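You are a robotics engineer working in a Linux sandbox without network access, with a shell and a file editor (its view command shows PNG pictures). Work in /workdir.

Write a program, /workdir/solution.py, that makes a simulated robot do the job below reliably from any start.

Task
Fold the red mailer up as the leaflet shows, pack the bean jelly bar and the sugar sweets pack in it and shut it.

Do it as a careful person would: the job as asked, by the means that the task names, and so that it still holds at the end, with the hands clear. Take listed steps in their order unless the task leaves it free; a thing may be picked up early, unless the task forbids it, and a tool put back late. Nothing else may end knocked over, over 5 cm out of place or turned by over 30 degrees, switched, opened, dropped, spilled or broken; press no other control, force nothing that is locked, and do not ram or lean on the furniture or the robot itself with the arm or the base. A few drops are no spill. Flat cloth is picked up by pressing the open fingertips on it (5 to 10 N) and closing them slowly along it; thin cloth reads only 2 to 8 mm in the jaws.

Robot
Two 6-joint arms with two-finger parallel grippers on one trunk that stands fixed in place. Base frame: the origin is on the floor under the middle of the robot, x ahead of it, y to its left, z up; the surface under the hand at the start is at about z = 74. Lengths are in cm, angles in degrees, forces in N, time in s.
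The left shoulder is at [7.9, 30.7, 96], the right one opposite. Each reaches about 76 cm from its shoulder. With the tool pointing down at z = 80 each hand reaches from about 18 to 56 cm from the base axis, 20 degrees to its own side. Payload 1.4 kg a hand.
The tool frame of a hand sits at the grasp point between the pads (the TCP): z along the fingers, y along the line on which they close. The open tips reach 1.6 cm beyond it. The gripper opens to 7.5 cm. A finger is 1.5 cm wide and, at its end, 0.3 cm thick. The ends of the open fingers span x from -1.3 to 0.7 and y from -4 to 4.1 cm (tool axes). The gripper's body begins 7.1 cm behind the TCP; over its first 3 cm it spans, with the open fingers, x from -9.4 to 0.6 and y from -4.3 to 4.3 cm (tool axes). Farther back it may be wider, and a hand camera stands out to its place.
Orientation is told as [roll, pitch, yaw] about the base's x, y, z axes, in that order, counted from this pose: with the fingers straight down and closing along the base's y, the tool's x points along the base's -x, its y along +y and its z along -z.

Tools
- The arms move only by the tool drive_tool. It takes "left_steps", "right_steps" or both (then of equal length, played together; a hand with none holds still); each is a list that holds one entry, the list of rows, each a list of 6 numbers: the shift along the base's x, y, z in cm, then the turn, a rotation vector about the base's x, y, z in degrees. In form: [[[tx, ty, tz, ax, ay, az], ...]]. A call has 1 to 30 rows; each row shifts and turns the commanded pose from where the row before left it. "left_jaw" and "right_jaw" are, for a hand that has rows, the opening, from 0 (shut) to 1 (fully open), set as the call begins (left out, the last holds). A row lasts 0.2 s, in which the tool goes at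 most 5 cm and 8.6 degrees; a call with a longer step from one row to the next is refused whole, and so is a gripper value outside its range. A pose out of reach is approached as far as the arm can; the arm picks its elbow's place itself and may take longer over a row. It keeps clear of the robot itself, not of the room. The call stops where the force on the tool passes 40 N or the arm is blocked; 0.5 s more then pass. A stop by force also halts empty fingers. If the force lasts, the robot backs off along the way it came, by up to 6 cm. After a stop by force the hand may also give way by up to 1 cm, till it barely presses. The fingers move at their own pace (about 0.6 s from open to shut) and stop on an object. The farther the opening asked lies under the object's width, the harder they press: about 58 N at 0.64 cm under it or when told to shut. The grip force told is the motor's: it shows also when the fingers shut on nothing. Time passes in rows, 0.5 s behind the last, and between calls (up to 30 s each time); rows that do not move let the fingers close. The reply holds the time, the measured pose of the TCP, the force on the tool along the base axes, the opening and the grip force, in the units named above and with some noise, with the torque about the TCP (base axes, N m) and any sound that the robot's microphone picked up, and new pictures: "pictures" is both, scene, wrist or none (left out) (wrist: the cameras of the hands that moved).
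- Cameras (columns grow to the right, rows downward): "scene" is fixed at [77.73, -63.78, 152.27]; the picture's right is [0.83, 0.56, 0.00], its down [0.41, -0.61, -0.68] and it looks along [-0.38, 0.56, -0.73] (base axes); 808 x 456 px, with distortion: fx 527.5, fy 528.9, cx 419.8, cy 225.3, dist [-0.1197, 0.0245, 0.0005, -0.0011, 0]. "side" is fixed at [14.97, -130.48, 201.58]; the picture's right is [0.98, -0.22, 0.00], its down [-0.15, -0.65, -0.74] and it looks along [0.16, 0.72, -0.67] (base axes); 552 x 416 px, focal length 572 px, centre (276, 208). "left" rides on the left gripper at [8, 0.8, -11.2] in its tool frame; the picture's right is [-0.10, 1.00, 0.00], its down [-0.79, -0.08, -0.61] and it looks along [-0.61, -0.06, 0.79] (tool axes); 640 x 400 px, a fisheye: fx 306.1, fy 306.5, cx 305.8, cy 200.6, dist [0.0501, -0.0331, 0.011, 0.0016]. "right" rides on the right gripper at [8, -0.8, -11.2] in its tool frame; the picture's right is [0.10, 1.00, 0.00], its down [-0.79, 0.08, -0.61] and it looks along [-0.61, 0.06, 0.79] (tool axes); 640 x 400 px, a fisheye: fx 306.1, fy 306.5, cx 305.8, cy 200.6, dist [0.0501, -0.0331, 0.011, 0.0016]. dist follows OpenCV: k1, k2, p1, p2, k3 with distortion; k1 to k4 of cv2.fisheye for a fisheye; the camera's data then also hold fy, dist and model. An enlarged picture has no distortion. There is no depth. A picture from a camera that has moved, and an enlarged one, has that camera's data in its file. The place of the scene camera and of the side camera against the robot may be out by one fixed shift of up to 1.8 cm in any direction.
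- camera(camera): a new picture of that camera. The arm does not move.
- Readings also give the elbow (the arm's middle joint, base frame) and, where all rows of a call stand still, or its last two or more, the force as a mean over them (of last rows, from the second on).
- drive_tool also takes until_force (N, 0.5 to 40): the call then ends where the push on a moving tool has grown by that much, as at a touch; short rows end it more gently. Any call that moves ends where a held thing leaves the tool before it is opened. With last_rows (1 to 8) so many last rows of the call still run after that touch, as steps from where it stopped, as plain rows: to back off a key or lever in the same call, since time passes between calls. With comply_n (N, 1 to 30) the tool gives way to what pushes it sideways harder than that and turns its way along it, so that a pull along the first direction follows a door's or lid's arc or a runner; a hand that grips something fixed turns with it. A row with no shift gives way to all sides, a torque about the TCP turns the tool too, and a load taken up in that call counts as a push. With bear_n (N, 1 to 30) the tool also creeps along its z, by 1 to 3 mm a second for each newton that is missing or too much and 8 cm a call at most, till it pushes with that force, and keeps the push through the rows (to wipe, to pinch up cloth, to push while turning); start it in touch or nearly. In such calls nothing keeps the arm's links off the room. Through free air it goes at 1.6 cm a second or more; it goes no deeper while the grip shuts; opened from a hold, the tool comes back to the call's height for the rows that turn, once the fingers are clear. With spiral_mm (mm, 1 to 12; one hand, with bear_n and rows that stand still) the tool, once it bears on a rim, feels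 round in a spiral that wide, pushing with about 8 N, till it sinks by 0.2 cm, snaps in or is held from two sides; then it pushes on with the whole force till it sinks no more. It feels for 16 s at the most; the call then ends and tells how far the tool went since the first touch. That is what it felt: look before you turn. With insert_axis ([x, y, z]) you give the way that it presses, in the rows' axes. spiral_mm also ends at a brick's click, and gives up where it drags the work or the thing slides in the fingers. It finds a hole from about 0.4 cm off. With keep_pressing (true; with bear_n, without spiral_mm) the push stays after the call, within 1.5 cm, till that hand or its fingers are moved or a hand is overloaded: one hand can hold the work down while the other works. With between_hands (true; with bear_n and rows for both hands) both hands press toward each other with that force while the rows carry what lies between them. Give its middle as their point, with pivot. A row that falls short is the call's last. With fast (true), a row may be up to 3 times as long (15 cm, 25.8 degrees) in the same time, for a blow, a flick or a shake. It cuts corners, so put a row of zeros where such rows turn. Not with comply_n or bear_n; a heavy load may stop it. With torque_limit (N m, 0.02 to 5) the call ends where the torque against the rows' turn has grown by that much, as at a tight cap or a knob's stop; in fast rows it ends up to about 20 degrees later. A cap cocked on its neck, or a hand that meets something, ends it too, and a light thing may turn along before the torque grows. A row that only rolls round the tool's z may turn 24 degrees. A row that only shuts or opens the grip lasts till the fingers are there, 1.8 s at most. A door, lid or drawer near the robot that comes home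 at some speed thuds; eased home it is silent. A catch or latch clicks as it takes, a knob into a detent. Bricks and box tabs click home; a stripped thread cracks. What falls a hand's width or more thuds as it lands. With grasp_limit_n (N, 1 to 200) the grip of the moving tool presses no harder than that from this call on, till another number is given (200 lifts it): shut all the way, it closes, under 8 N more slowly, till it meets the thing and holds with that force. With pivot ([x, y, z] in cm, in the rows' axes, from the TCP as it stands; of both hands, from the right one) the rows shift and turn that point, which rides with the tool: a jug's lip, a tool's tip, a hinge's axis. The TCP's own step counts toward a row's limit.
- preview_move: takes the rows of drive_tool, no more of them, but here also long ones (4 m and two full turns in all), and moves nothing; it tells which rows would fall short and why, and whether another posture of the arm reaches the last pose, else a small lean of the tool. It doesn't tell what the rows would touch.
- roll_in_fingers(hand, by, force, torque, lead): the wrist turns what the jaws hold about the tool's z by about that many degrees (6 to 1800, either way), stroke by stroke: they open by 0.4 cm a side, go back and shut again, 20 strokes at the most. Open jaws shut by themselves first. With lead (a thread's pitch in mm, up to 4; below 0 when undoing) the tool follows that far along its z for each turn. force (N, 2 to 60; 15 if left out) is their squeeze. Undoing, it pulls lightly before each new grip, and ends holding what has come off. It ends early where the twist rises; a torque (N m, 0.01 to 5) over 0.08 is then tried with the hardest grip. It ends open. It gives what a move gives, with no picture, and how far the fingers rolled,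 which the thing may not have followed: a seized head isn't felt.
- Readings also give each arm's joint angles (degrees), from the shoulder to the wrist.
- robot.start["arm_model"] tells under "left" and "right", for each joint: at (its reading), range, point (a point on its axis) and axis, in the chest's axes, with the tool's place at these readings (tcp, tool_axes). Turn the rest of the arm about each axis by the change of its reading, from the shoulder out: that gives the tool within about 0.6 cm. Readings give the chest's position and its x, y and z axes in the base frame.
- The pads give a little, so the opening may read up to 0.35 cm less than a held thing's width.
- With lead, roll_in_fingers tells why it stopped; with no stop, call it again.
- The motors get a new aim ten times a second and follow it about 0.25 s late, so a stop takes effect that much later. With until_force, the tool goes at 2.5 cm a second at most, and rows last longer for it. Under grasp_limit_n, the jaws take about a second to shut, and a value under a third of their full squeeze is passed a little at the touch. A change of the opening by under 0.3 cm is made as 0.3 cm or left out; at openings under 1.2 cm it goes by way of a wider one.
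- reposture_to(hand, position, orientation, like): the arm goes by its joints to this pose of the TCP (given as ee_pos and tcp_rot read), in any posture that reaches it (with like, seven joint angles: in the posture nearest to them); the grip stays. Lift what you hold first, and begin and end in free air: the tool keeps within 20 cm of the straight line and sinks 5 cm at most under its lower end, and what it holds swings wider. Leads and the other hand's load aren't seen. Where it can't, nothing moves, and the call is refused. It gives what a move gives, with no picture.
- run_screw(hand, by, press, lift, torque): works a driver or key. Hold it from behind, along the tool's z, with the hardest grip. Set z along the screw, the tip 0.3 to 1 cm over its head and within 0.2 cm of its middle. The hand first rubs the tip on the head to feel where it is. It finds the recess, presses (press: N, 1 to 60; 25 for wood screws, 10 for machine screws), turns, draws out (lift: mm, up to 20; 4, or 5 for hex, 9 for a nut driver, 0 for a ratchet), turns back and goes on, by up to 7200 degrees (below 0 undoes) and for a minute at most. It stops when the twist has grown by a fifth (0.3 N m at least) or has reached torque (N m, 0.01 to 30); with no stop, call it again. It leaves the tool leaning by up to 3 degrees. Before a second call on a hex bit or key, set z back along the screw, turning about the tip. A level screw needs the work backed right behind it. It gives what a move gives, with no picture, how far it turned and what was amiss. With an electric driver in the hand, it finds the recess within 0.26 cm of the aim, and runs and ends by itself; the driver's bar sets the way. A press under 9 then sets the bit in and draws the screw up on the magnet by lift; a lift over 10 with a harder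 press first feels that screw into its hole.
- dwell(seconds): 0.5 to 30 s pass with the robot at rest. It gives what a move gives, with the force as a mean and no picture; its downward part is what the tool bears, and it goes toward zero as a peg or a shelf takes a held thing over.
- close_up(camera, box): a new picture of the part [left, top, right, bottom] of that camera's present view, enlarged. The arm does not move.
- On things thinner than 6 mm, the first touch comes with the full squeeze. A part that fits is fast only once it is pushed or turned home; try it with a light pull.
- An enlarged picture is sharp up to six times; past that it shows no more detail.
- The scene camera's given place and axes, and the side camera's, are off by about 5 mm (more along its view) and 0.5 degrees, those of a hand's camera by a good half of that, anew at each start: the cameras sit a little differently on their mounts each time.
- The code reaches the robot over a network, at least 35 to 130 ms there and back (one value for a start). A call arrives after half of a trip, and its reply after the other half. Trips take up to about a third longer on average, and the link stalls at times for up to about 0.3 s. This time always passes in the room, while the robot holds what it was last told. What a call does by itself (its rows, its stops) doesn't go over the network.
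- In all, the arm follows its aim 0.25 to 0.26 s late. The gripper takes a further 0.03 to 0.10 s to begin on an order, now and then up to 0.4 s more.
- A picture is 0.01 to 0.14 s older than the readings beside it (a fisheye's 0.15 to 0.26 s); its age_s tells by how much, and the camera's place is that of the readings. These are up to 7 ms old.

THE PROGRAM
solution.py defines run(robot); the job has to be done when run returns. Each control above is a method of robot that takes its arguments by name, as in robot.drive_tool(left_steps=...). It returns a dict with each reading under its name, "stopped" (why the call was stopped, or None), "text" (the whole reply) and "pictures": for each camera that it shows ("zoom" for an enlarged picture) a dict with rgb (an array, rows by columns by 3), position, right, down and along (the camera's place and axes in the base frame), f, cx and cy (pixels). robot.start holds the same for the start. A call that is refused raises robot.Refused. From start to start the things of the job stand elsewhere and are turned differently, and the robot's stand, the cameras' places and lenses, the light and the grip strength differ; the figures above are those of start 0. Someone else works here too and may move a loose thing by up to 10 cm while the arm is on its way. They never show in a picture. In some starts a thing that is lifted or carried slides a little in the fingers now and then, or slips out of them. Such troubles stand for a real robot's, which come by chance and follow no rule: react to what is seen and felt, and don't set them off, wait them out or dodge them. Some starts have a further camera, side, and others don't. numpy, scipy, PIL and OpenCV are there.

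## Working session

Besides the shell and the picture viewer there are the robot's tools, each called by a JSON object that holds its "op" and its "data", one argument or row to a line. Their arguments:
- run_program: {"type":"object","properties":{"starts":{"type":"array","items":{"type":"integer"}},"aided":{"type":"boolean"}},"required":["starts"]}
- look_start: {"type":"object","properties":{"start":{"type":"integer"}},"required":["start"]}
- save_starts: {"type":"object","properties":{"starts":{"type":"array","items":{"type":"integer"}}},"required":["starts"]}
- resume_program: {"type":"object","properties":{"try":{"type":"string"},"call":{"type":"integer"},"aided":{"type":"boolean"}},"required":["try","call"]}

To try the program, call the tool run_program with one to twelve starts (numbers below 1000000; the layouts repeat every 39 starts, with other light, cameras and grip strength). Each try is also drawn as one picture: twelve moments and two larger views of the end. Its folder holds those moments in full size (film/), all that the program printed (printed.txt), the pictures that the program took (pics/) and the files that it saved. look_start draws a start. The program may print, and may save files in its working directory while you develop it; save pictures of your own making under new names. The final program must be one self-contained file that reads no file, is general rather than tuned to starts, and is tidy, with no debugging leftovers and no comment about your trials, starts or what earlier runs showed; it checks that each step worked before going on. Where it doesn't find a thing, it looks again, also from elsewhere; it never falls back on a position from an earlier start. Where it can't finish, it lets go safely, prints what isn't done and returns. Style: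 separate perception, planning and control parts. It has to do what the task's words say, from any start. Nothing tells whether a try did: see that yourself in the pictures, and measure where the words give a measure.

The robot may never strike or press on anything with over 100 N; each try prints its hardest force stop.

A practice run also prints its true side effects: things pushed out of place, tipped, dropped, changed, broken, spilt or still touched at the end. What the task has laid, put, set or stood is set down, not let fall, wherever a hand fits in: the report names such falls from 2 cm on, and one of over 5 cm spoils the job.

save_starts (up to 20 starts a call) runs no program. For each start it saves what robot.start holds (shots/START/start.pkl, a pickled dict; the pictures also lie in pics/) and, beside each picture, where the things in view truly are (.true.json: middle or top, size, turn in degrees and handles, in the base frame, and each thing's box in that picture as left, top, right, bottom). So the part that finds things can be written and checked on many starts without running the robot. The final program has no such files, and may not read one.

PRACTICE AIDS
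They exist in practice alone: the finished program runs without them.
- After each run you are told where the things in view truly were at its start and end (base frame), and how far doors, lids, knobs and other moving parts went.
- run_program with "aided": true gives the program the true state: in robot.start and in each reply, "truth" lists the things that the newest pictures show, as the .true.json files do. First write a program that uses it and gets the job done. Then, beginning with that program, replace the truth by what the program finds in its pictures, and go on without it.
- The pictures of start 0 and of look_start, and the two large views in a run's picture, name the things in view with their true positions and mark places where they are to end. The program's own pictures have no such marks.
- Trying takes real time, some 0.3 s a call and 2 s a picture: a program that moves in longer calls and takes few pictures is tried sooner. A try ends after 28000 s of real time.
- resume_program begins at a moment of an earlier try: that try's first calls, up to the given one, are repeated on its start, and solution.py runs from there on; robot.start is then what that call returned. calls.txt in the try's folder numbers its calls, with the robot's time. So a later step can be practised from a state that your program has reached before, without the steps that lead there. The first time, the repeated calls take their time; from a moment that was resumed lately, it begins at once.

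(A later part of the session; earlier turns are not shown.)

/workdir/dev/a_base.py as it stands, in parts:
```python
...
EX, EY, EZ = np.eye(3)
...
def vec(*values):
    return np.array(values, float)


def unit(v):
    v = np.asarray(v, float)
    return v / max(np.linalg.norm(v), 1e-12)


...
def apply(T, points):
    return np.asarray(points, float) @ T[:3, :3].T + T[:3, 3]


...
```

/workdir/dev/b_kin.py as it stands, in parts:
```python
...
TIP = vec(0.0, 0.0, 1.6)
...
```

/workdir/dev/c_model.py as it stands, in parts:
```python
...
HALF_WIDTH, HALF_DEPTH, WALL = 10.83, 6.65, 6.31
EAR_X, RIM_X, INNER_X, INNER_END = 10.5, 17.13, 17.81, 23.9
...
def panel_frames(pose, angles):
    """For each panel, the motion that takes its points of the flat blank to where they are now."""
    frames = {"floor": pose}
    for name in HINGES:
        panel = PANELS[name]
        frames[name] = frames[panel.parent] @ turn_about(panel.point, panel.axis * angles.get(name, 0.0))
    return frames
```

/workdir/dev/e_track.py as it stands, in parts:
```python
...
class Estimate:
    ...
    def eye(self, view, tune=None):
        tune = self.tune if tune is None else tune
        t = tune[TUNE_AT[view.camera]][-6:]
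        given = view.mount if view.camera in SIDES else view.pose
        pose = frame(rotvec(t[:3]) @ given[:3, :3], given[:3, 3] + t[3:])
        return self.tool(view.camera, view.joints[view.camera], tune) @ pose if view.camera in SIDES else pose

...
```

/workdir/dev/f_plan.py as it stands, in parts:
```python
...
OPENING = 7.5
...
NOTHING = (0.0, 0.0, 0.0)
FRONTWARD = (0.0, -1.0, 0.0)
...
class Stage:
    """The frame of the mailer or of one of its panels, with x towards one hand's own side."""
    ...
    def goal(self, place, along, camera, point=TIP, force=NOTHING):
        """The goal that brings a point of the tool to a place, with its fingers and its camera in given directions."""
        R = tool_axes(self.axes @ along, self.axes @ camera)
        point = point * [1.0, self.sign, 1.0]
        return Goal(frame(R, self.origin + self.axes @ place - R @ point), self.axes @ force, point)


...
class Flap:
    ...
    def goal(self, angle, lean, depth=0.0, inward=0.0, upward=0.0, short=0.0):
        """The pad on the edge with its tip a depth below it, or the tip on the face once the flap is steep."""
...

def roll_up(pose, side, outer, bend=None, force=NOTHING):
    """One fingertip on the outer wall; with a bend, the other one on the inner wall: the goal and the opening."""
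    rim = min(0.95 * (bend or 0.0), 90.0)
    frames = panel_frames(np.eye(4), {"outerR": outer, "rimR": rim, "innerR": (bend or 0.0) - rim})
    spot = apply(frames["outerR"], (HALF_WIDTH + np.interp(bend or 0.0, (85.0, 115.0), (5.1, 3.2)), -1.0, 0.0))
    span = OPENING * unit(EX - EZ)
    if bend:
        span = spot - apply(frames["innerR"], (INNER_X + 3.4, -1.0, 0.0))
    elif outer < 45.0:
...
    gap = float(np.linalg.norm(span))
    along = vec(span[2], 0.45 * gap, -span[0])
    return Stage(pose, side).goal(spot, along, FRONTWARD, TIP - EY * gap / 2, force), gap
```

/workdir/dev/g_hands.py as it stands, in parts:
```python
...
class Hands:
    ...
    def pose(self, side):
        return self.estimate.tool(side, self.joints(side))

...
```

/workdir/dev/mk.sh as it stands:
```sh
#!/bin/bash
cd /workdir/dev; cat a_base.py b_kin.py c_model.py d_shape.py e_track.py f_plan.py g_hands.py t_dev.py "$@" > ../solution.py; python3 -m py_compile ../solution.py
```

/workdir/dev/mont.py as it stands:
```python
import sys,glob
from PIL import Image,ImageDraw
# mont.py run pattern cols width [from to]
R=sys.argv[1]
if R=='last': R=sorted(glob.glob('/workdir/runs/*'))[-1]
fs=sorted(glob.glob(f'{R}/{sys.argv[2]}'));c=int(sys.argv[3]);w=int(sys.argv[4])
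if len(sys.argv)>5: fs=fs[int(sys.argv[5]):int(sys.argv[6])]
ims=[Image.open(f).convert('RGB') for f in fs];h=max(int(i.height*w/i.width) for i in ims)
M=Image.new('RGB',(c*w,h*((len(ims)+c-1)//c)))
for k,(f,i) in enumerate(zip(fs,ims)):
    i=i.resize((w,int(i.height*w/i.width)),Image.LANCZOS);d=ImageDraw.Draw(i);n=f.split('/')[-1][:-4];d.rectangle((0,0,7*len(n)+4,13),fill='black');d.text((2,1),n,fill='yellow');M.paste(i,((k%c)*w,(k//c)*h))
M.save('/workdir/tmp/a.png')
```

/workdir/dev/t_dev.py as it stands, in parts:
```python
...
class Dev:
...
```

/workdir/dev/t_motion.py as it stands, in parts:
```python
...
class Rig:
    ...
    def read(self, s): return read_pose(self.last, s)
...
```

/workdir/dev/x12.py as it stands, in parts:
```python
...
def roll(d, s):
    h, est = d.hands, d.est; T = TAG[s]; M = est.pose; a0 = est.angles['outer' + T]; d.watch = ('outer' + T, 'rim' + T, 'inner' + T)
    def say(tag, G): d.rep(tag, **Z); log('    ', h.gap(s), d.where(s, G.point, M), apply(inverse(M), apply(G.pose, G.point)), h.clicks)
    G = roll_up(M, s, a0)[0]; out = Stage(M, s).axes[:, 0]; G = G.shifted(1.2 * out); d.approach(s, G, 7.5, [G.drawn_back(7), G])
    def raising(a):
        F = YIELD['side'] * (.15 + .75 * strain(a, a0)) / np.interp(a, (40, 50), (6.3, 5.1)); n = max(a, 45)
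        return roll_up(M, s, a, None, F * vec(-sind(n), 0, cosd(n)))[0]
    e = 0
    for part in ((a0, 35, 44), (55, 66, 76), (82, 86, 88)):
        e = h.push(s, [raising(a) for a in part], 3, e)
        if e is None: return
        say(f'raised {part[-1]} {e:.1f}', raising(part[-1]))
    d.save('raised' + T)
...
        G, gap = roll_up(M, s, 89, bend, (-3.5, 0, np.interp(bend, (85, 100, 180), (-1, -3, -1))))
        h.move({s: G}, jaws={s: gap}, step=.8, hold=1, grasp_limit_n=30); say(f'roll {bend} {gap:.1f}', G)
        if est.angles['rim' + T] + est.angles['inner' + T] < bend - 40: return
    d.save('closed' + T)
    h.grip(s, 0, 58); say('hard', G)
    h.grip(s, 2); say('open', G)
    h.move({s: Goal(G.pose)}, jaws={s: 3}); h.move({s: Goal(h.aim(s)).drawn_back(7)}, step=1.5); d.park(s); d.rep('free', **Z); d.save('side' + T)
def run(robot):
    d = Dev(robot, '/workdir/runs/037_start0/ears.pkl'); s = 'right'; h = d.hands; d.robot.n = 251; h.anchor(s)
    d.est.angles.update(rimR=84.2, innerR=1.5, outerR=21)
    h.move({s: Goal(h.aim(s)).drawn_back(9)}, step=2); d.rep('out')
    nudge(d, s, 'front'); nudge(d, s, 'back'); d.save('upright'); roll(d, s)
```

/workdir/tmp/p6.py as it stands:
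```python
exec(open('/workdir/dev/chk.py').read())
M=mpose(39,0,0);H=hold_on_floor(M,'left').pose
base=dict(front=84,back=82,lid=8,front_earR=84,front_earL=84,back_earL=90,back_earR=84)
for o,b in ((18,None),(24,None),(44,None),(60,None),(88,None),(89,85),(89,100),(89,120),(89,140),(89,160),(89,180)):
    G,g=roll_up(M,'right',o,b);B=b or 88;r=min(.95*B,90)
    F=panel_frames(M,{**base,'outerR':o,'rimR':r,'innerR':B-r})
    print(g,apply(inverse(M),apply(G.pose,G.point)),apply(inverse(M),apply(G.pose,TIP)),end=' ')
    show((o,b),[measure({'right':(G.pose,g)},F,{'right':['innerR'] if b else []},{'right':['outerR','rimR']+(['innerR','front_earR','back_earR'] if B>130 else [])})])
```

View /workdir/tmp/a.png

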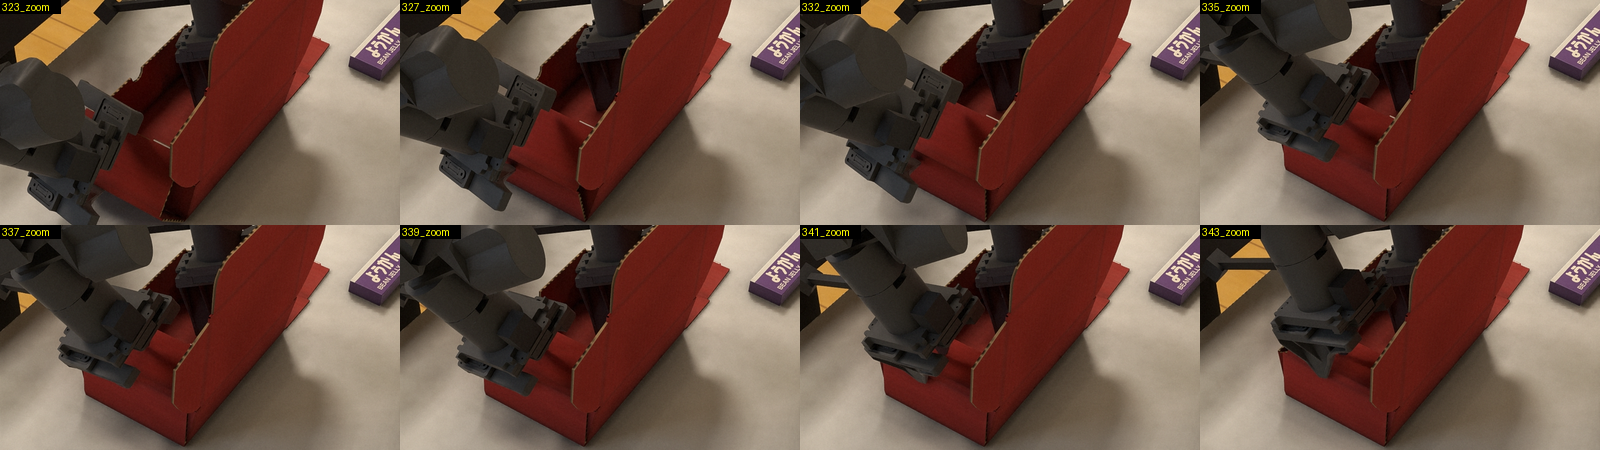

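```bash
cd /workdir; python3 - <<'E'
s=open('dev/f_plan.py').read()
i=s.index('def roll_up')
s=s[:i]+'''def roll_up(pose, side, outer, bend=None, force=NOTHING):
    """One fingertip on the outer wall; with a bend, the other one on the inner wall: the goal and the opening."""
    rim = min(0.95 * (bend or 0.0), 80.0)
    frames = panel_frames(np.eye(4), {"outerR": outer, "rimR": rim, "innerR": (bend or 0.0) - rim})
    spot = apply(frames["outerR"], (HALF_WIDTH + np.interp(bend or 0.0, (85.0, 125.0), (5.1, 2.8)), -1.0, 0.0))
    span = OPENING * unit(EX - EZ)
    if bend:
        span = spot - apply(frames["innerR"], (INNER_X + 4.0, -1.0, 0.0))
    elif outer < 45.0:
        spot = apply(frames["outerR"], (RIM_X + 0.2, -1.0, 0.0)) - 1.4 * unit(EX + EZ)
    if span[2] > 0.0 or (bend or 0.0) > 150.0:
        span[2] = min(span[2], 0.0) * (bend < 170.0)
    gap = float(np.linalg.norm(span))
    along = vec(span[2], 0.45 * gap, -span[0])
    return Stage(pose, side).goal(spot, along, FRONTWARD, TIP - EY * gap / 2, force), gap
'''
open('dev/f_plan.py','w').write(s)
s=open('dev/x12.py').read()
s=s[:s.index('def run')]+'''def run(robot):
    d = Dev(robot, '/workdir/runs/041_start0/upright.pkl'); roll(d, 'right')
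'''
s=s.replace("((a0, 35, 44), (55, 66, 76), (82, 86, 88))","((a0, 35, 44), (55, 66, 73))")
s=s.replace("""    for bend in (85, 100, 120, 140, 160, 175, 184):""","XX").replace("for bend in (85, 100, 115, 135, 155, 172, 184):","e = 0\n    for outer, bend in ((73, 85), (73, 98), (74, 110), (76, 122), (79, 135), (83, 150), (87, 165), (89, 176), (90, 184)):")
s=s.replace("G, gap = roll_up(M, s, 89, bend, (-3.5, 0, np.interp(bend, (85, 100, 180), (-1, -3, -1))))","G, gap = roll_up(M, s, outer, bend, (e - 1.5, 0, np.interp(bend, (85, 100, 180), (0, -2, -1))))")
s=s.replace("say(f'roll {bend} {gap:.1f}', G)","say(f'roll {outer} {bend} {gap:.1f} {e:.1f}', G)\n        e = np.clip(e + 1.0 * out @ (apply(G.pose, G.point) - apply(h.pose(s), G.point)), -3, 3)")
open('dev/x12.py','w').write(s)
E
sed -i 's/for o,b in .*/for o,b in ((73,None),(73, 85), (73, 98), (74, 110), (76, 122), (79, 135), (83, 150), (87, 165), (89, 176), (90, 184)):/' tmp/p6.py; python3 tmp/p6.py | cut -c1-110; dev/mk.sh x12.py
```

```text
7.499999999999999 [12.44 -1.    4.97] [ 9.79 -1.    7.62] (73, None) rcard=2.7 rslack=4.3 rtrunk=5.5
5.09387881665697 [12.44 -1.    4.97] [10.42 -1.    6.52] (73, 85) rcard=3.0 rslack=4.5 rtrunk=5.4
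5.044647217618633 [12.22 -1.    4.25] [10.18 -1.    5.73] (73, 98) rcard=2.7 rslack=4.6 rtrunk=5.2
4.836309887281273 [11.96 -1.    3.61] [ 9.96 -1.    4.97] (74, 110) rcard=1.8(front_earR:13@0) rslack=4.6 rtru
4.487676275553971 [11.67 -1.    2.98] [ 9.78 -1.    4.19] (76, 122) rcard=0.9(front_earR:13@0) rslack=4.7 rtru
3.813931925637769 [11.49 -1.    2.85] [ 9.75 -1.    3.63] (79, 135) rcard=3.0 rslack=5.1 rtrunk=4.8
2.9109829880705034 [11.3  -1.    2.89] [ 9.87 -1.    3.17] (83, 150) rcard=3.0 rslack=6.0 rtrunk=4.9
1.9591745310846633 [11.1  -1.    2.91] [10.12 -1.    2.91] (87, 165) rcard=3.0 rtrunk=4.9
1.2045513323605697 [11.   -1.    2.92] [10.4  -1.    2.92] (89, 176) rcard=3.0 rtrunk=4.9
0.6403388833542749 [10.96 -1.    2.92] [10.63 -1.    2.92] (90, 184) rcard=3.0 rtrunk=4.9
```

{"op": "resume_program", "data": {
  "try": "041_start0",
  "call": 270,
  "aided": true
}}

```text
start 0: the program ran to its end; ended at 635 s after 23 calls; force stops 0; side effects: gift is still touched; gift right side is still touched; gift right inner is still touched; picture: runs/042_start0/film.png
truly, at the start (base frame, cm): red mailer middle [33.7, -12.4, 74.1], turned -80.0 degrees; bean jelly bar middle [48.9, 19.3, 74.9], turned 72.0 degrees; red mailer inside top [34.1, -12.3, 74.3], turned -80.0 degrees; sugar sweets pack middle [55.3, -33.0, 74.9], turned 94.0 degrees; red mailer right inner wall middle [37.3, -33.0, 74.1], turned to 0.0 degrees (shut 90.0, open 0.0); red mailer right front ear middle [26.5, -27.4, 74.1], turned to -0.0 degrees (shut 90.0, open 0.0); red mailer right wall top middle [36.7, -29.6, 74.1], turned to 0.0 degrees (shut 90.0, open 0.0); red mailer right outer wall middle [36.1, -26.2, 74.1], turned to 0.0 degrees (shut 90.0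, open 0.0); red mailer left inner wall middle [30.0, 8.2, 74.1], turned to 0.0 degrees (shut 90.0, open 0.0); red mailer left wall top middle [30.6, 4.8, 74.1], turned to 0.0 degrees (shut 90.0, open 0.0); red mailer right back ear middle [45.5, -24.0, 74.1], turned to 0.0 degrees (shut 90.0, open 0.0); red mailer left outer wall middle [31.2, 1.4, 74.1], turned to 0.0 degrees (shut 90.0, open 0.0); red mailer left back ear middle [40.9, 2.5, 74.1], turned to 0.0 degrees (shut 90.0, open 0.0); red mailer front wall middle [24.0, -14.1, 74.1], turned to 0.0 degrees (shut 90.0, open 0.0)
truly, at the end (base frame, cm): red mailer middle [39.0, -0.5, 74.1], turned -90.0 degrees; bean jelly bar middle [51.7, 27.9, 74.9], turned 86.0 degrees; red mailer inside top [39.4, -0.5, 74.3], turned -90.0 degrees; sugar sweets pack middle [55.3, -33.0, 74.9], turned 94.0 degrees; red mailer right wall top middle [38.9, -10.6, 80.5], turned to 73.8 degrees (shut 90.0, open 0.0); red mailer right inner wall middle [38.9, -7.2, 80.4], turned to 16.3 degrees (shut 90.0, open 0.0); red mailer right outer wall middle [38.9, -11.1, 77.3], turned to 93.3 degrees (shut 90.0, open 0.0); red mailer right front ear middle [34.4, -9.3, 77.5], turned to 123.3 degrees (shut 90.0, open 0.0); red mailer right back ear middle [43.4, -9.6, 77.5], turned to 118.8 degrees (shut 90.0, open 0.0); red mailer front wall middle [31.9, -0.4, 77.2], turned to 82.3 degrees (shut 90.0, open 0.0); red mailer left front ear middle [34.9, 10.7, 77.5], turned to 76.9 degrees (shut 90.0, open 0.0); red mailer left back ear middle [43.3, 10.7, 77.6], turned to 75.6 degrees (shut 90.0, open 0.0); red mailer back wall middle [46.1, -0.6, 77.3], turned to 81.9 degrees (shut 90.0, open 0.0); red mailer left outer wall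 middle [39.1, 13.5, 74.2], turned to 0.0 degrees (shut 90.0, open 0.0); red mailer right lid wing middle [46.4, -12.6, 87.0], turned to 1.3 degrees (shut 90.0, open 0.0); red mailer left wall top middle [39.2, 17.0, 74.2], turned to -0.0 degrees (shut 90.0, open 0.0)
truly, parts that move: red mailer right inner wall turns from 90 (shut) to 0 (open) degrees: 0 at the start, 0 to 16.3 on the way, 16.3 at the end; red mailer right front ear turns from 90 (shut) to 0 (open) degrees: -0 at the start, -0 to 123.6 on the way, 123.3 at the end; red mailer right wall top turns from 90 (shut) to 0 (open) degrees: 0 at the start, 0 to 84.2 on the way, 73.8 at the end; red mailer right outer wall turns from 90 (shut) to 0 (open) degrees: 0 at the start, 0 to 93.3 on the way, 93.3 at the end; red mailer left inner wall turns from 90 (shut) to 0 (open) degrees: 0 at the start, 0 to 0.1 on the way, 0.1 at the end; red mailer left wall top turns from 90 (shut) to 0 (open) degrees: 0 at the start, 0 to 0 on the way, -0 at the end; red mailer right back ear turns from 90 (shut) to 0 (open) degrees: 0 at the start, 0 to 118.8 on the way, 118.8 at the end; red mailer left outer wall turns from 90 (shut) to 0 (open) degrees: 0 at the start, 0 to 0 on the way, 0 at the end
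```

```bash
cd /workdir; cut -c1-200 runs/042_start0/log.txt; N=$(ls runs/042_start0/pics/*zoom.png | wc -l); python3 dev/mont.py last 'pics/*zoom.png' 3 520 $((N-6)) $N
```

```text
  [271] right hand out of reach, approached as far as the arm can: row 11 (row 11: joint 4 at its end (1 is at the shoulder); short by 2.7 cm and 2.0 degrees)
[278] raised 44 -1.2: [39.0, -0.5, 74.0, -0.6, 0.0] front=84.3 back=80.0 lid=8.3 front_earR=82.1 back_earR=78.5 outerR=48.7 rimR=84.2 front_earL=76.9 back_earL=75.6
     7.45 [[14.3, -1.14, 3.86], [-0.32, -0.47, 3.21]] [14.6, -1.0, 3.56] 0
[282] raised 73 -1.5: [39.0, -0.5, 74.0, -0.6, 0.0] front=82.5 back=77.1 front_earR=86.6 back_earR=85.2 outerR=74.6
     7.45 [[12.43, -1.24, 5.05], [-1.73, -0.1, 2.25]] [12.44, -1.0, 4.97] 0
SAVED raisedR call 283
[285] roll 73 85 5.1 0.0: [39.0, -0.5, 74.0, -0.6, 0.0] rimR=81.9
     5.13 [[12.38, -1.2, 5.31], [-1.06, 0.05, 1.28]] [12.44, -1.0, 4.97] 0
[287] roll 73 98 5.0 0.1: [39.0, -0.5, 74.0, -0.6, 0.0] back_earR=94.6 outerR=79.8 innerR=3.2
     5.13 [[11.89, -1.09, 4.85], [-0.91, 0.2, -1.94]] [12.22, -1.0, 4.25] 0
[289] roll 74 110 4.8 0.4: [39.0, -0.5, 74.0, -0.5, 0.0] back=78.5 front_earR=91.0 back_earR=106.5 outerR=86.6
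     4.86 [[11.4, -0.93, 4.58], [-0.62, 0.39, -3.25]] [11.96, -1.0, 3.61] 0
[291] roll 76 122 4.5 1.0: [39.0, -0.5, 74.0, -0.5, 0.0] back=80.8 front_earR=106.3 back_earR=116.2 outerR=92.0 rimR=79.0 innerR=6.1
     4.51 [[11.01, -0.83, 4.4], [-1.77, 1.67, -7.0]] [11.67, -1.0, 2.98] 0
[293] roll 79 135 3.8 1.6: [39.0, -0.5, 74.0, -0.5, 0.0] front_earR=123.4 back_earR=118.8 rimR=73.7 innerR=16.3
     3.97 [[10.82, -0.83, 4.86], [-4.36, 4.67, -17.85]] [11.49, -1.0, 2.85] 0
```

View /workdir/tmp/a.png

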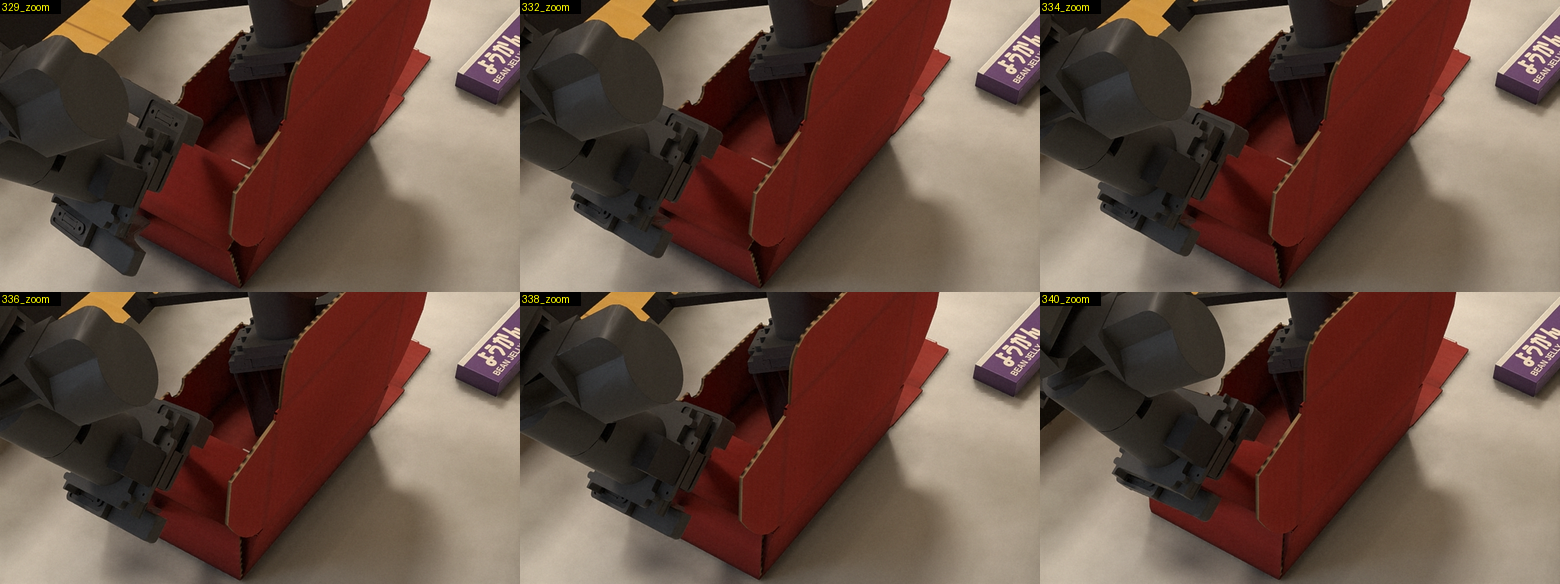

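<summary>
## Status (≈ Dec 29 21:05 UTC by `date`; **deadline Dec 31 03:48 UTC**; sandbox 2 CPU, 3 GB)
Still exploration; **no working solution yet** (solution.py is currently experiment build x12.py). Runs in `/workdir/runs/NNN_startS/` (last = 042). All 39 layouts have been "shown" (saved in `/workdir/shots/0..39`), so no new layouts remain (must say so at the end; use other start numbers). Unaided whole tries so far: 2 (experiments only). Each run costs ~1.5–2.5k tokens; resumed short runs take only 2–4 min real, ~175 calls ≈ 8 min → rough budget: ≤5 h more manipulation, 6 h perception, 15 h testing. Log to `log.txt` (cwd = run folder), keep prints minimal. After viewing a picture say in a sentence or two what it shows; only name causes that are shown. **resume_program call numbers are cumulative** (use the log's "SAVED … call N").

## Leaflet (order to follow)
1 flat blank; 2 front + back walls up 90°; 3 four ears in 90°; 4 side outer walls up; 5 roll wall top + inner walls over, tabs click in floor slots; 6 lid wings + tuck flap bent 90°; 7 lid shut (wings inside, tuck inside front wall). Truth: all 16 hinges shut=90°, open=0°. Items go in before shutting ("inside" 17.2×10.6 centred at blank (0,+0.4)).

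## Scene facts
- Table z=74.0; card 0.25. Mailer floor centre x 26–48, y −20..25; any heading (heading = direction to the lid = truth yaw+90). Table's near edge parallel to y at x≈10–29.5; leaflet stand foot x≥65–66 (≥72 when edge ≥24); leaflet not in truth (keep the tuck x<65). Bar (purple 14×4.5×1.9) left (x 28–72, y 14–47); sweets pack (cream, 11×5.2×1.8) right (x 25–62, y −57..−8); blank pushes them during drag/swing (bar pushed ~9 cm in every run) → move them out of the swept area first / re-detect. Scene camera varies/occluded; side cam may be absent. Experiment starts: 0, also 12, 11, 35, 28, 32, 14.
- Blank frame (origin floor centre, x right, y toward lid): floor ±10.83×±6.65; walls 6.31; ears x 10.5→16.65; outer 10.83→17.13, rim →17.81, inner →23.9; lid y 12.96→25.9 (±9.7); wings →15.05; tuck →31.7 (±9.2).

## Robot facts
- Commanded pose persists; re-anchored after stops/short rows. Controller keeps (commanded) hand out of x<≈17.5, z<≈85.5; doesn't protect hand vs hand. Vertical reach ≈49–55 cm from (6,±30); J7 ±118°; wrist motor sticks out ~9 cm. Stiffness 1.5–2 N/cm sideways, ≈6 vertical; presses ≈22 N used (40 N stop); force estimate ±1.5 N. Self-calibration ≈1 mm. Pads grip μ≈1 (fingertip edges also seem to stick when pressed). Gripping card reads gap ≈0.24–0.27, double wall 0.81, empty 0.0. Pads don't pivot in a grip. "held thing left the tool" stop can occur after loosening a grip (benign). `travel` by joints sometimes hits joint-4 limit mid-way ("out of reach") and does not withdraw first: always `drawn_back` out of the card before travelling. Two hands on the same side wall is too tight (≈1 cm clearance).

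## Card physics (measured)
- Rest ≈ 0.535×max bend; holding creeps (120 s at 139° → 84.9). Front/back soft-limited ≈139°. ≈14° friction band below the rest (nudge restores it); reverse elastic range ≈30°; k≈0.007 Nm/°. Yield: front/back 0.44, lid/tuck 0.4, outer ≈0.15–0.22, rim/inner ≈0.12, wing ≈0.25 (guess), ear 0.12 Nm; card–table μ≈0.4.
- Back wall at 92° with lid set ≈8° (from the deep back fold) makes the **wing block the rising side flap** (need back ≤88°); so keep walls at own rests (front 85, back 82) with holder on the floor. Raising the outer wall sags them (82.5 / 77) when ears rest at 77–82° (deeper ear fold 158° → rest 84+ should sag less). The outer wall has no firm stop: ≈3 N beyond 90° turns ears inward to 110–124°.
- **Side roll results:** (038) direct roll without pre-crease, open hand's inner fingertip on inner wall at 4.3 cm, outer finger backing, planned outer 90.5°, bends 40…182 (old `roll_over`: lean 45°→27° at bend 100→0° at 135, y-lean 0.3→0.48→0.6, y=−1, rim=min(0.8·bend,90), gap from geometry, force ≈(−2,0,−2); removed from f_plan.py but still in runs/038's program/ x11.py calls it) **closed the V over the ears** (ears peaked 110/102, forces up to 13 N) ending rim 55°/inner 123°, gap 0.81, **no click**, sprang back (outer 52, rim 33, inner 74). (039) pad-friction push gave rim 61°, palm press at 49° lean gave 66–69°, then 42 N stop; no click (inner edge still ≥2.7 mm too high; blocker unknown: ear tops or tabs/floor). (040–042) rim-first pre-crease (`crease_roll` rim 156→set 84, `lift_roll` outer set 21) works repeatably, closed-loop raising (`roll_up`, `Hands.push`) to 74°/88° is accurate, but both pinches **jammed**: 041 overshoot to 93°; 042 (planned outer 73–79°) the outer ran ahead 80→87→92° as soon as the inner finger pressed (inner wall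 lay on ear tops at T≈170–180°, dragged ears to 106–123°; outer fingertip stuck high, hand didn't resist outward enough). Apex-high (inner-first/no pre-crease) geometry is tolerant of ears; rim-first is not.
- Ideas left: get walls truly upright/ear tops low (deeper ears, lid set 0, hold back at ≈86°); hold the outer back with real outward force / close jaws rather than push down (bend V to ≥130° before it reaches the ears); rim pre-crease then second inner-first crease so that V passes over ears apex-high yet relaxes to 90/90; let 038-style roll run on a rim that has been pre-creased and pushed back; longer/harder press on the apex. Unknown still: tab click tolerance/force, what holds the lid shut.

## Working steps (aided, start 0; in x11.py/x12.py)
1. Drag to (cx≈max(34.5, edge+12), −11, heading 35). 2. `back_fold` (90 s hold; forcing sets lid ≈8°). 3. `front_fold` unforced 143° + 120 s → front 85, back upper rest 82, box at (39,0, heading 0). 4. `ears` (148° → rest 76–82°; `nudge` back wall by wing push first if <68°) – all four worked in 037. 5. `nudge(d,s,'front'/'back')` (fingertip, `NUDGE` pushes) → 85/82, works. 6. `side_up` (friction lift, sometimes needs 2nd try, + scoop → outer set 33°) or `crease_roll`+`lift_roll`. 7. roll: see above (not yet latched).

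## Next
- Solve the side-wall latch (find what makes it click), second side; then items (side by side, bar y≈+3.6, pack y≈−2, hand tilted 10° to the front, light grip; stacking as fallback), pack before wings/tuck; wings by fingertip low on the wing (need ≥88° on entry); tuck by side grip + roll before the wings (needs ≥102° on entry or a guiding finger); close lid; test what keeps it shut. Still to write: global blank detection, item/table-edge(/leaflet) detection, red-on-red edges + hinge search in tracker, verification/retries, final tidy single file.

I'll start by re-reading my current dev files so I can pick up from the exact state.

```bash
cd /workdir; ls dev tmp | head -100; wc -l dev/*.py; cat dev/mk.sh
```

```text
dev:
a_base.py
b_kin.py
c_model.py
cam.py
chk.py
d_shape.py
e1.py
e10.py
e2.py
e3.py
e4.py
e5.py
e6.py
e7.py
e8.py
e9.py
e_track.py
f_plan.py
g_hands.py
lib.py
mk.sh
mont.py
t_dev.py
t_flat.py
t_motion.py
x1.py
x10.py
x11.py
x12.py
x2.py
x2b.py
x3.py
x4.py
x5.py
x6.py
x7.py
x8.py
x9.py

tmp:
a.png
c1.py
c2.py
cal.py
cal2.py
creased.pkl
dry.py
ears.pkl
flat.pkl
fr.py
front.pkl
geo.py
grip.py
held.pkl
kin.py
log.txt
m0.png
m1.png
meta.pkl
nudged.pkl
obs.pkl
outline.py
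p1.py
p2.py
p3.py
p4.py
p5.py
p6.py
p7.py
q.py
raisedR.pkl
rect.png
rect.py
rolledR.pkl
side.pkl
sideR.pkl
squeezedR.pkl
stiff.py
stiff2.py
stiff3.py
swung.pkl
t1.py
t2.py
t3.py
t4.py
t5.py
tab.py
top.py
up.pkl
upright.pkl
walls.pkl
   151 dev/a_base.py
    81 dev/b_kin.py
    67 dev/c_model.py
    22 dev/cam.py
    36 dev/chk.py
   100 dev/d_shape.py
    19 dev/e1.py
    31 dev/e10.py
    22 dev/e2.py
    32 dev/e3.py
    28 dev/e4.py
    26 dev/e5.py
    14 dev/e6.py
    30 dev/e7.py
    32 dev/e8.py
    28 dev/e9.py
   232 dev/e_track.py
   278 dev/f_plan.py
   142 dev/g_hands.py
    22 dev/lib.py
    12 dev/mont.py
   146 dev/t_dev.py
    59 dev/t_flat.py
   110 dev/t_motion.py
    64 dev/x1.py
    95 dev/x10.py
    97 dev/x11.py
   107 dev/x12.py
    36 dev/x2.py
    36 dev/x2b.py
    14 dev/x3.py
    20 dev/x4.py
    47 dev/x5.py
    20 dev/x6.py
    32 dev/x7.py
    20 dev/x8.py
    48 dev/x9.py
  2356 total
#!/bin/bash
cd /workdir/dev; cat a_base.py b_kin.py c_model.py d_shape.py e_track.py f_plan.py g_hands.py t_dev.py "$@" > ../solution.py; python3 -m py_compile ../solution.py
```

```bash
cd /workdir; cat dev/a_base.py dev/b_kin.py dev/c_model.py
```

```text
import numpy as np
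import cv2
from scipy.spatial.transform import Rotation

# ----------------------------------------------------------------------------
# Geometry helpers
# ----------------------------------------------------------------------------
EX, EY, EZ = np.eye(3)
TOOL_DOWN = np.diag([-1.0, 1.0, -1.0])
SIDES = ("left", "right")


def vec(*values):
    return np.array(values, float)


def unit(v):
    v = np.asarray(v, float)
    return v / max(np.linalg.norm(v), 1e-12)


def cosd(a):
    return np.cos(np.radians(a))


def sind(a):
    return np.sin(np.radians(a))


def wrap(a):
    return (a + 180.0) % 360.0 - 180.0


def heading(v):
    return float(np.degrees(np.arctan2(v[1], v[0])))


def rotvec(v):
    """Rotation matrix of a rotation vector in degrees."""
    return cv2.Rodrigues(np.radians(np.asarray(v, float)))[0]


def turn_of(R):
    """Rotation vector in degrees of a rotation matrix."""
    return Rotation.from_matrix(R).as_rotvec(degrees=True)


def frame(R=None, p=None):
    T = np.eye(4)
    if R is not None:
        T[:3, :3] = R
    if p is not None:
        T[:3, 3] = p
    return T


def inverse(T):
    return frame(T[:3, :3].T, -T[:3, :3].T @ T[:3, 3])


def apply(T, points):
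    return np.asarray(points, float) @ T[:3, :3].T + T[:3, 3]


def turn_about(point, turn):
    """Rigid motion that turns about an axis through a point."""
    R = rotvec(turn)
    return frame(R, point - R @ point)


def flat_pose(x, y, z, yaw):
    return frame(rotvec(EZ * yaw), (x, y, z))


def tool_axes(along, across):
    """Tool orientation with the fingers along one direction and x as near as can be to another."""
    z = unit(along)
    x = unit(across - z * np.dot(across, z))
    return np.column_stack([x, np.cross(z, x), z])


def blend(A, B, s):
    """The pose a share s of the way from A to B."""
    R = rotvec(turn_of(B[:3, :3] @ A[:3, :3].T) * s) @ A[:3, :3]
    return frame(R, A[:3, 3] + (B[:3, 3] - A[:3, 3]) * s)


def read_pose(reply, side):
    R = Rotation.from_euler("xyz", reply[side + "_tcp_rot"], degrees=True).as_matrix()
    return frame(R @ TOOL_DOWN, reply[side + "_ee_pos"])


# ----------------------------------------------------------------------------
# Cameras
# ----------------------------------------------------------------------------
class Picture:
    """A picture with its lens and its pose (columns: right, down, along)."""

    def __init__(self, data):
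        self.rgb = np.ascontiguousarray(data["rgb"])
        self.height, self.width = self.rgb.shape[:2]
        R = np.column_stack([data["right"], data["down"], data["along"]])
        u, _, vt = np.linalg.svd(R)
        self.pose = frame(u @ vt, data["position"])
        self.focal = vec(data["f"], data.get("fy", data["f"]))
        self.centre = vec(data["cx"], data["cy"])
        self.model = data.get("model")
        self.dist = np.asarray(data.get("dist", np.zeros(5)), float)

    def pixels(self, local):
        """Pixels of points given in the camera's own axes."""
        x, y, z = local[..., 0], local[..., 1], local[..., 2]
        k = self.dist
        if self.model == "fisheye":
            r = np.hypot(x, y) + 1e-9
            t = np.minimum(np.arctan2(r, z), 1.6)
            t2 = t * t
            s = t * (1 + t2 * (k[0] + t2 * (k[1] + t2 * (k[2] + t2 * k[3])))) / r
            a, b = x * s, y * s
        else:
            z = np.maximum(z, 1e-3)
            a, b = x / z, y / z
            r2 = np.minimum(a * a + b * b, 1.5)
            s = 1 + r2 * (k[0] + r2 * (k[1] + r2 * k[4]))
            a, b = (a * s + 2 * k[2] * a * b + k[3] * (r2 + 2 * a * a),
                    b * s + k[2] * (r2 + 2 * b * b) + 2 * k[3] * a * b)
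        return np.stack([a, b], -1) * self.focal + self.centre

    def project(self, points, pose=None):
        return self.pixels(apply(inverse(self.pose if pose is None else pose), points))

    def rays(self, pixels):
        """Unit rays of pixels, in the camera's own axes."""
        q = (np.asarray(pixels, float).reshape(-1, 2) - self.centre) / self.focal
        k = self.dist
        if self.model == "fisheye":
            r = np.linalg.norm(q, axis=1) + 1e-9
            t = r.copy()
            for _ in range(8):
                t2 = t * t
                t = r / (1 + t2 * (k[0] + t2 * (k[1] + t2 * (k[2] + t2 * k[3]))))
            return np.column_stack([q * (np.sin(t) / r)[:, None], np.cos(t)])
        flat = cv2.undistortPoints(q.reshape(-1, 1, 2), np.eye(3), k).reshape(-1, 2)
        d = np.column_stack([flat, np.ones(len(flat))])
        return d / np.linalg.norm(d, axis=1)[:, None]

    def on_level(self, pixels, z):
        """Where the rays of pixels meet the level plane at height z."""
        d = self.rays(pixels) @ self.pose[:3, :3].T
        eye = self.pose[:3, 3]
        return eye + d * ((z - eye[2]) / np.minimum(d[:, 2], -1e-3))[:, None]


# ----------------------------------------------------------------------------
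# The arms: kinematics and shape
# ----------------------------------------------------------------------------
MIRROR = {"left": 1.0, "right": -1.0}
ARM_ROOT = {"left": vec(6.0, 30.0, 96.0), "right": vec(6.0, -30.0, 96.0)}
SHOULDER_OUT, UPPER_ARM, FOREARM, FOREARM_BEND = 2.0, 26.4, 25.22, 13.76
WRIST_LINK, HAND_LENGTH, HAND_CRANK = 7.4, 16.63, 4.4
JOINT_RANGE = np.array([[-148, 173], [-88, 118], [2, 175], [-88, 88], [2, 178], [-118, 118]], float)


def read_joints(reply, side):
    return np.delete(np.array(reply[side + "_joint angles"], float), 2)


def forward(side, q):
    """Tool pose and the points shoulder, elbow, end of forearm and wrist for six joint angles."""
    s = MIRROR[side]
    out = vec(cosd(q[0]), -s * sind(q[0]), 0.0)
    across = np.cross(EZ, out)

    def leaning(angle):
        return sind(angle) * out + cosd(angle) * EZ

    shoulder = ARM_ROOT[side] + SHOULDER_OUT * out
    elbow = shoulder + UPPER_ARM * leaning(q[1])
    knuckle = elbow + FOREARM * leaning(q[1] + q[2] - FOREARM_BEND)
    pitch = q[1] + q[2] + q[3]
    wrist = knuckle + WRIST_LINK * leaning(pitch)
    z = cosd(q[4] - 90) * leaning(pitch) + s * sind(q[4] - 90) * across
    x = rotvec(-s * q[5] * z) @ leaning(pitch + 90)
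    tool = frame(np.column_stack([x, np.cross(z, x), z]), wrist + HAND_LENGTH * z + HAND_CRANK * x)
    return tool, np.array([shoulder, elbow, knuckle, wrist])


def backward(side, tool):
    """Joint angles for a tool pose, and how many degrees they stay inside their ranges (below 0: out of reach)."""
    s = MIRROR[side]
    x, z = tool[:3, 0], tool[:3, 2]
    w = tool[:3, 3] - HAND_LENGTH * z - HAND_CRANK * x - ARM_ROOT[side]
    azimuth = np.arctan2(w[1], w[0])
    out = vec(np.cos(azimuth), np.sin(azimuth), 0.0)
    across = vec(-out[1], out[0], 0.0)
    pitch = np.arctan2(z @ out, z[2]) % (2 * np.pi)
    swing = np.degrees(np.arcsin(np.clip(s * (z @ across), -1, 1)))
    r = np.hypot(w[0], w[1]) - SHOULDER_OUT - WRIST_LINK * np.sin(pitch)
    h = w[2] - WRIST_LINK * np.cos(pitch)
    span = np.hypot(r, h)
    c = (span ** 2 - UPPER_ARM ** 2 - FOREARM ** 2) / (2 * UPPER_ARM * FOREARM)
    bend = np.arccos(np.clip(c, -1, 1))
    lean = np.arctan2(r, h) - np.arctan2(FOREARM * np.sin(bend), UPPER_ARM + FOREARM * np.cos(bend))
    back = np.cos(pitch) * out - np.sin(pitch) * EZ
    roll = np.degrees(np.arctan2(-s * (x @ np.cross(z, back)), x @ back))
    q2, q3 = np.degrees(lean), np.degrees(bend) + FOREARM_BEND
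    q = vec(-s * np.degrees(azimuth), q2, q3, np.degrees(pitch) - q2 - q3, 90 + swing, roll)
    slack = min(np.min(q - JOINT_RANGE[:, 0]), np.min(JOINT_RANGE[:, 1] - q),
                5.0 * (UPPER_ARM + FOREARM - 0.3 - span))
    return q, float(slack)


def jacobian(side, q):
    """Shift (cm) and turn (radians) of the tool for each radian of each joint."""
    tool = forward(side, q)[0]
    columns = []
    for step in np.eye(6) * 0.01:
        moved = forward(side, q + step)[0]
        spin = moved[:3, :3] @ tool[:3, :3].T
        columns.append(np.r_[moved[:3, 3] - tool[:3, 3], spin[2, 1], spin[0, 2], spin[1, 0]])
    return np.array(columns).T / np.radians(0.01)


JOINT_STIFFNESS = vec(80.0, 80.0, 80.0, 10.0, 10.0, 10.0)
TIP = vec(0.0, 0.0, 1.6)


def joint_lead(side, q, force, point=TIP, moment=(0.0, 0.0, 0.0)):
    """Degrees by which the aim of the soft joints must lead for a point of the tool to give a force and a moment."""
    arm = forward(side, q)[0][:3, :3] @ point
    torque = jacobian(side, q).T @ np.r_[force, np.cross(arm, force) + moment] / 100.0
    return np.degrees(torque / JOINT_STIFFNESS)


# ----------------------------------------------------------------------------
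# The mailer. Its frame: origin under the middle of the floor panel, x to its
# right, y to its back (the lid), z up. Outlines are those of the flat blank.
# ----------------------------------------------------------------------------
CARD = 0.25
HALF_WIDTH, HALF_DEPTH, WALL = 10.83, 6.65, 6.31
EAR_X, RIM_X, INNER_X, INNER_END = 10.5, 17.13, 17.81, 23.9
LID_Y, TUCK_Y, TUCK_END, WING_X = 12.96, 25.9, 31.7, 9.7


class Panel:
    def __init__(self, name, parent, point, axis, outline):
        self.name, self.parent = name, parent
        self.point = vec(point[0], point[1], CARD / 2)
        self.axis = vec(axis[0], axis[1], 0.0)
        outline = np.array(outline, float)
        following = np.roll(outline, -1, 0)
        if np.sum(outline[:, 0] * following[:, 1] - outline[:, 1] * following[:, 0]) < 0:
            outline = outline[::-1]
        self.outline = outline


def build_panels():
    def both(half):
        return half + [(-x, y) for x, y in half[::-1]]

    front = [(EAR_X, -HALF_DEPTH), (EAR_X, -LID_Y), (1.05, -LID_Y), (0.95, -12.4), (0.5, -11.98)]
    tuck = [(9.2, TUCK_Y), (9.2, 29.8), (9.0, 30.55), (8.5, 31.15), (7.85, 31.55), (7.1, TUCK_END)]
    panels = [
        Panel("floor", None, (0, 0), (1, 0), both([(HALF_WIDTH, -HALF_DEPTH), (HALF_WIDTH, HALF_DEPTH)])),
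        Panel("front", "floor", (0, -HALF_DEPTH), (-1, 0), both(front)),
        Panel("back", "floor", (0, HALF_DEPTH), (1, 0), both([(EAR_X, HALF_DEPTH), (EAR_X, LID_Y)])),
        Panel("lid", "back", (0, LID_Y), (1, 0), both([(WING_X, LID_Y), (WING_X, TUCK_Y)])),
        Panel("tuck", "lid", (0, TUCK_Y), (1, 0), both(tuck)),
    ]
    ear = [(EAR_X, 6.95), (16.3, 6.95), (16.65, 7.4), (16.65, 11.15), (14.2, 12.5), (EAR_X, 12.75)]
    wing = [(WING_X, 13.15), (11.3, 13.8), (12.45, 14.75), (13.45, 15.95), (14.6, 17.85), (15.05, 18.9),
            (15.05, 23.45), (WING_X, 25.35)]

    def strip(x0, y0, x1, y1):
        return [(x0, -y0), (x1, -y1), (x1, y1), (x0, y0)]

    for s, tag in ((1, "R"), (-1, "L")):
        for name, parent, hinge, outline in (
                ("front_ear", "front", EAR_X, [(x, -y) for x, y in ear]),
                ("back_ear", "back", EAR_X, ear),
                ("outer", "floor", HALF_WIDTH, strip(HALF_WIDTH, 6.75, RIM_X, 6.75)),
                ("rim", "outer" + tag, RIM_X, strip(RIM_X, 6.35, INNER_X, 6.33)),
                ("inner", "rim" + tag, INNER_X, strip(INNER_X, 6.33, INNER_END, 6.05)),
                ("wing", "lid", WING_X, wing)):
            panels.append(Panel(name + tag, parent, (s * hinge, 0), (0, -s), [(s * x, y) for x, y in outline]))
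    return {panel.name: panel for panel in panels}


PANELS = build_panels()
HINGES = [name for name in PANELS if name != "floor"]


def panel_frames(pose, angles):
    """For each panel, the motion that takes its points of the flat blank to where they are now."""
    frames = {"floor": pose}
    for name in HINGES:
        panel = PANELS[name]
        frames[name] = frames[panel.parent] @ turn_about(panel.point, panel.axis * angles.get(name, 0.0))
    return frames
```

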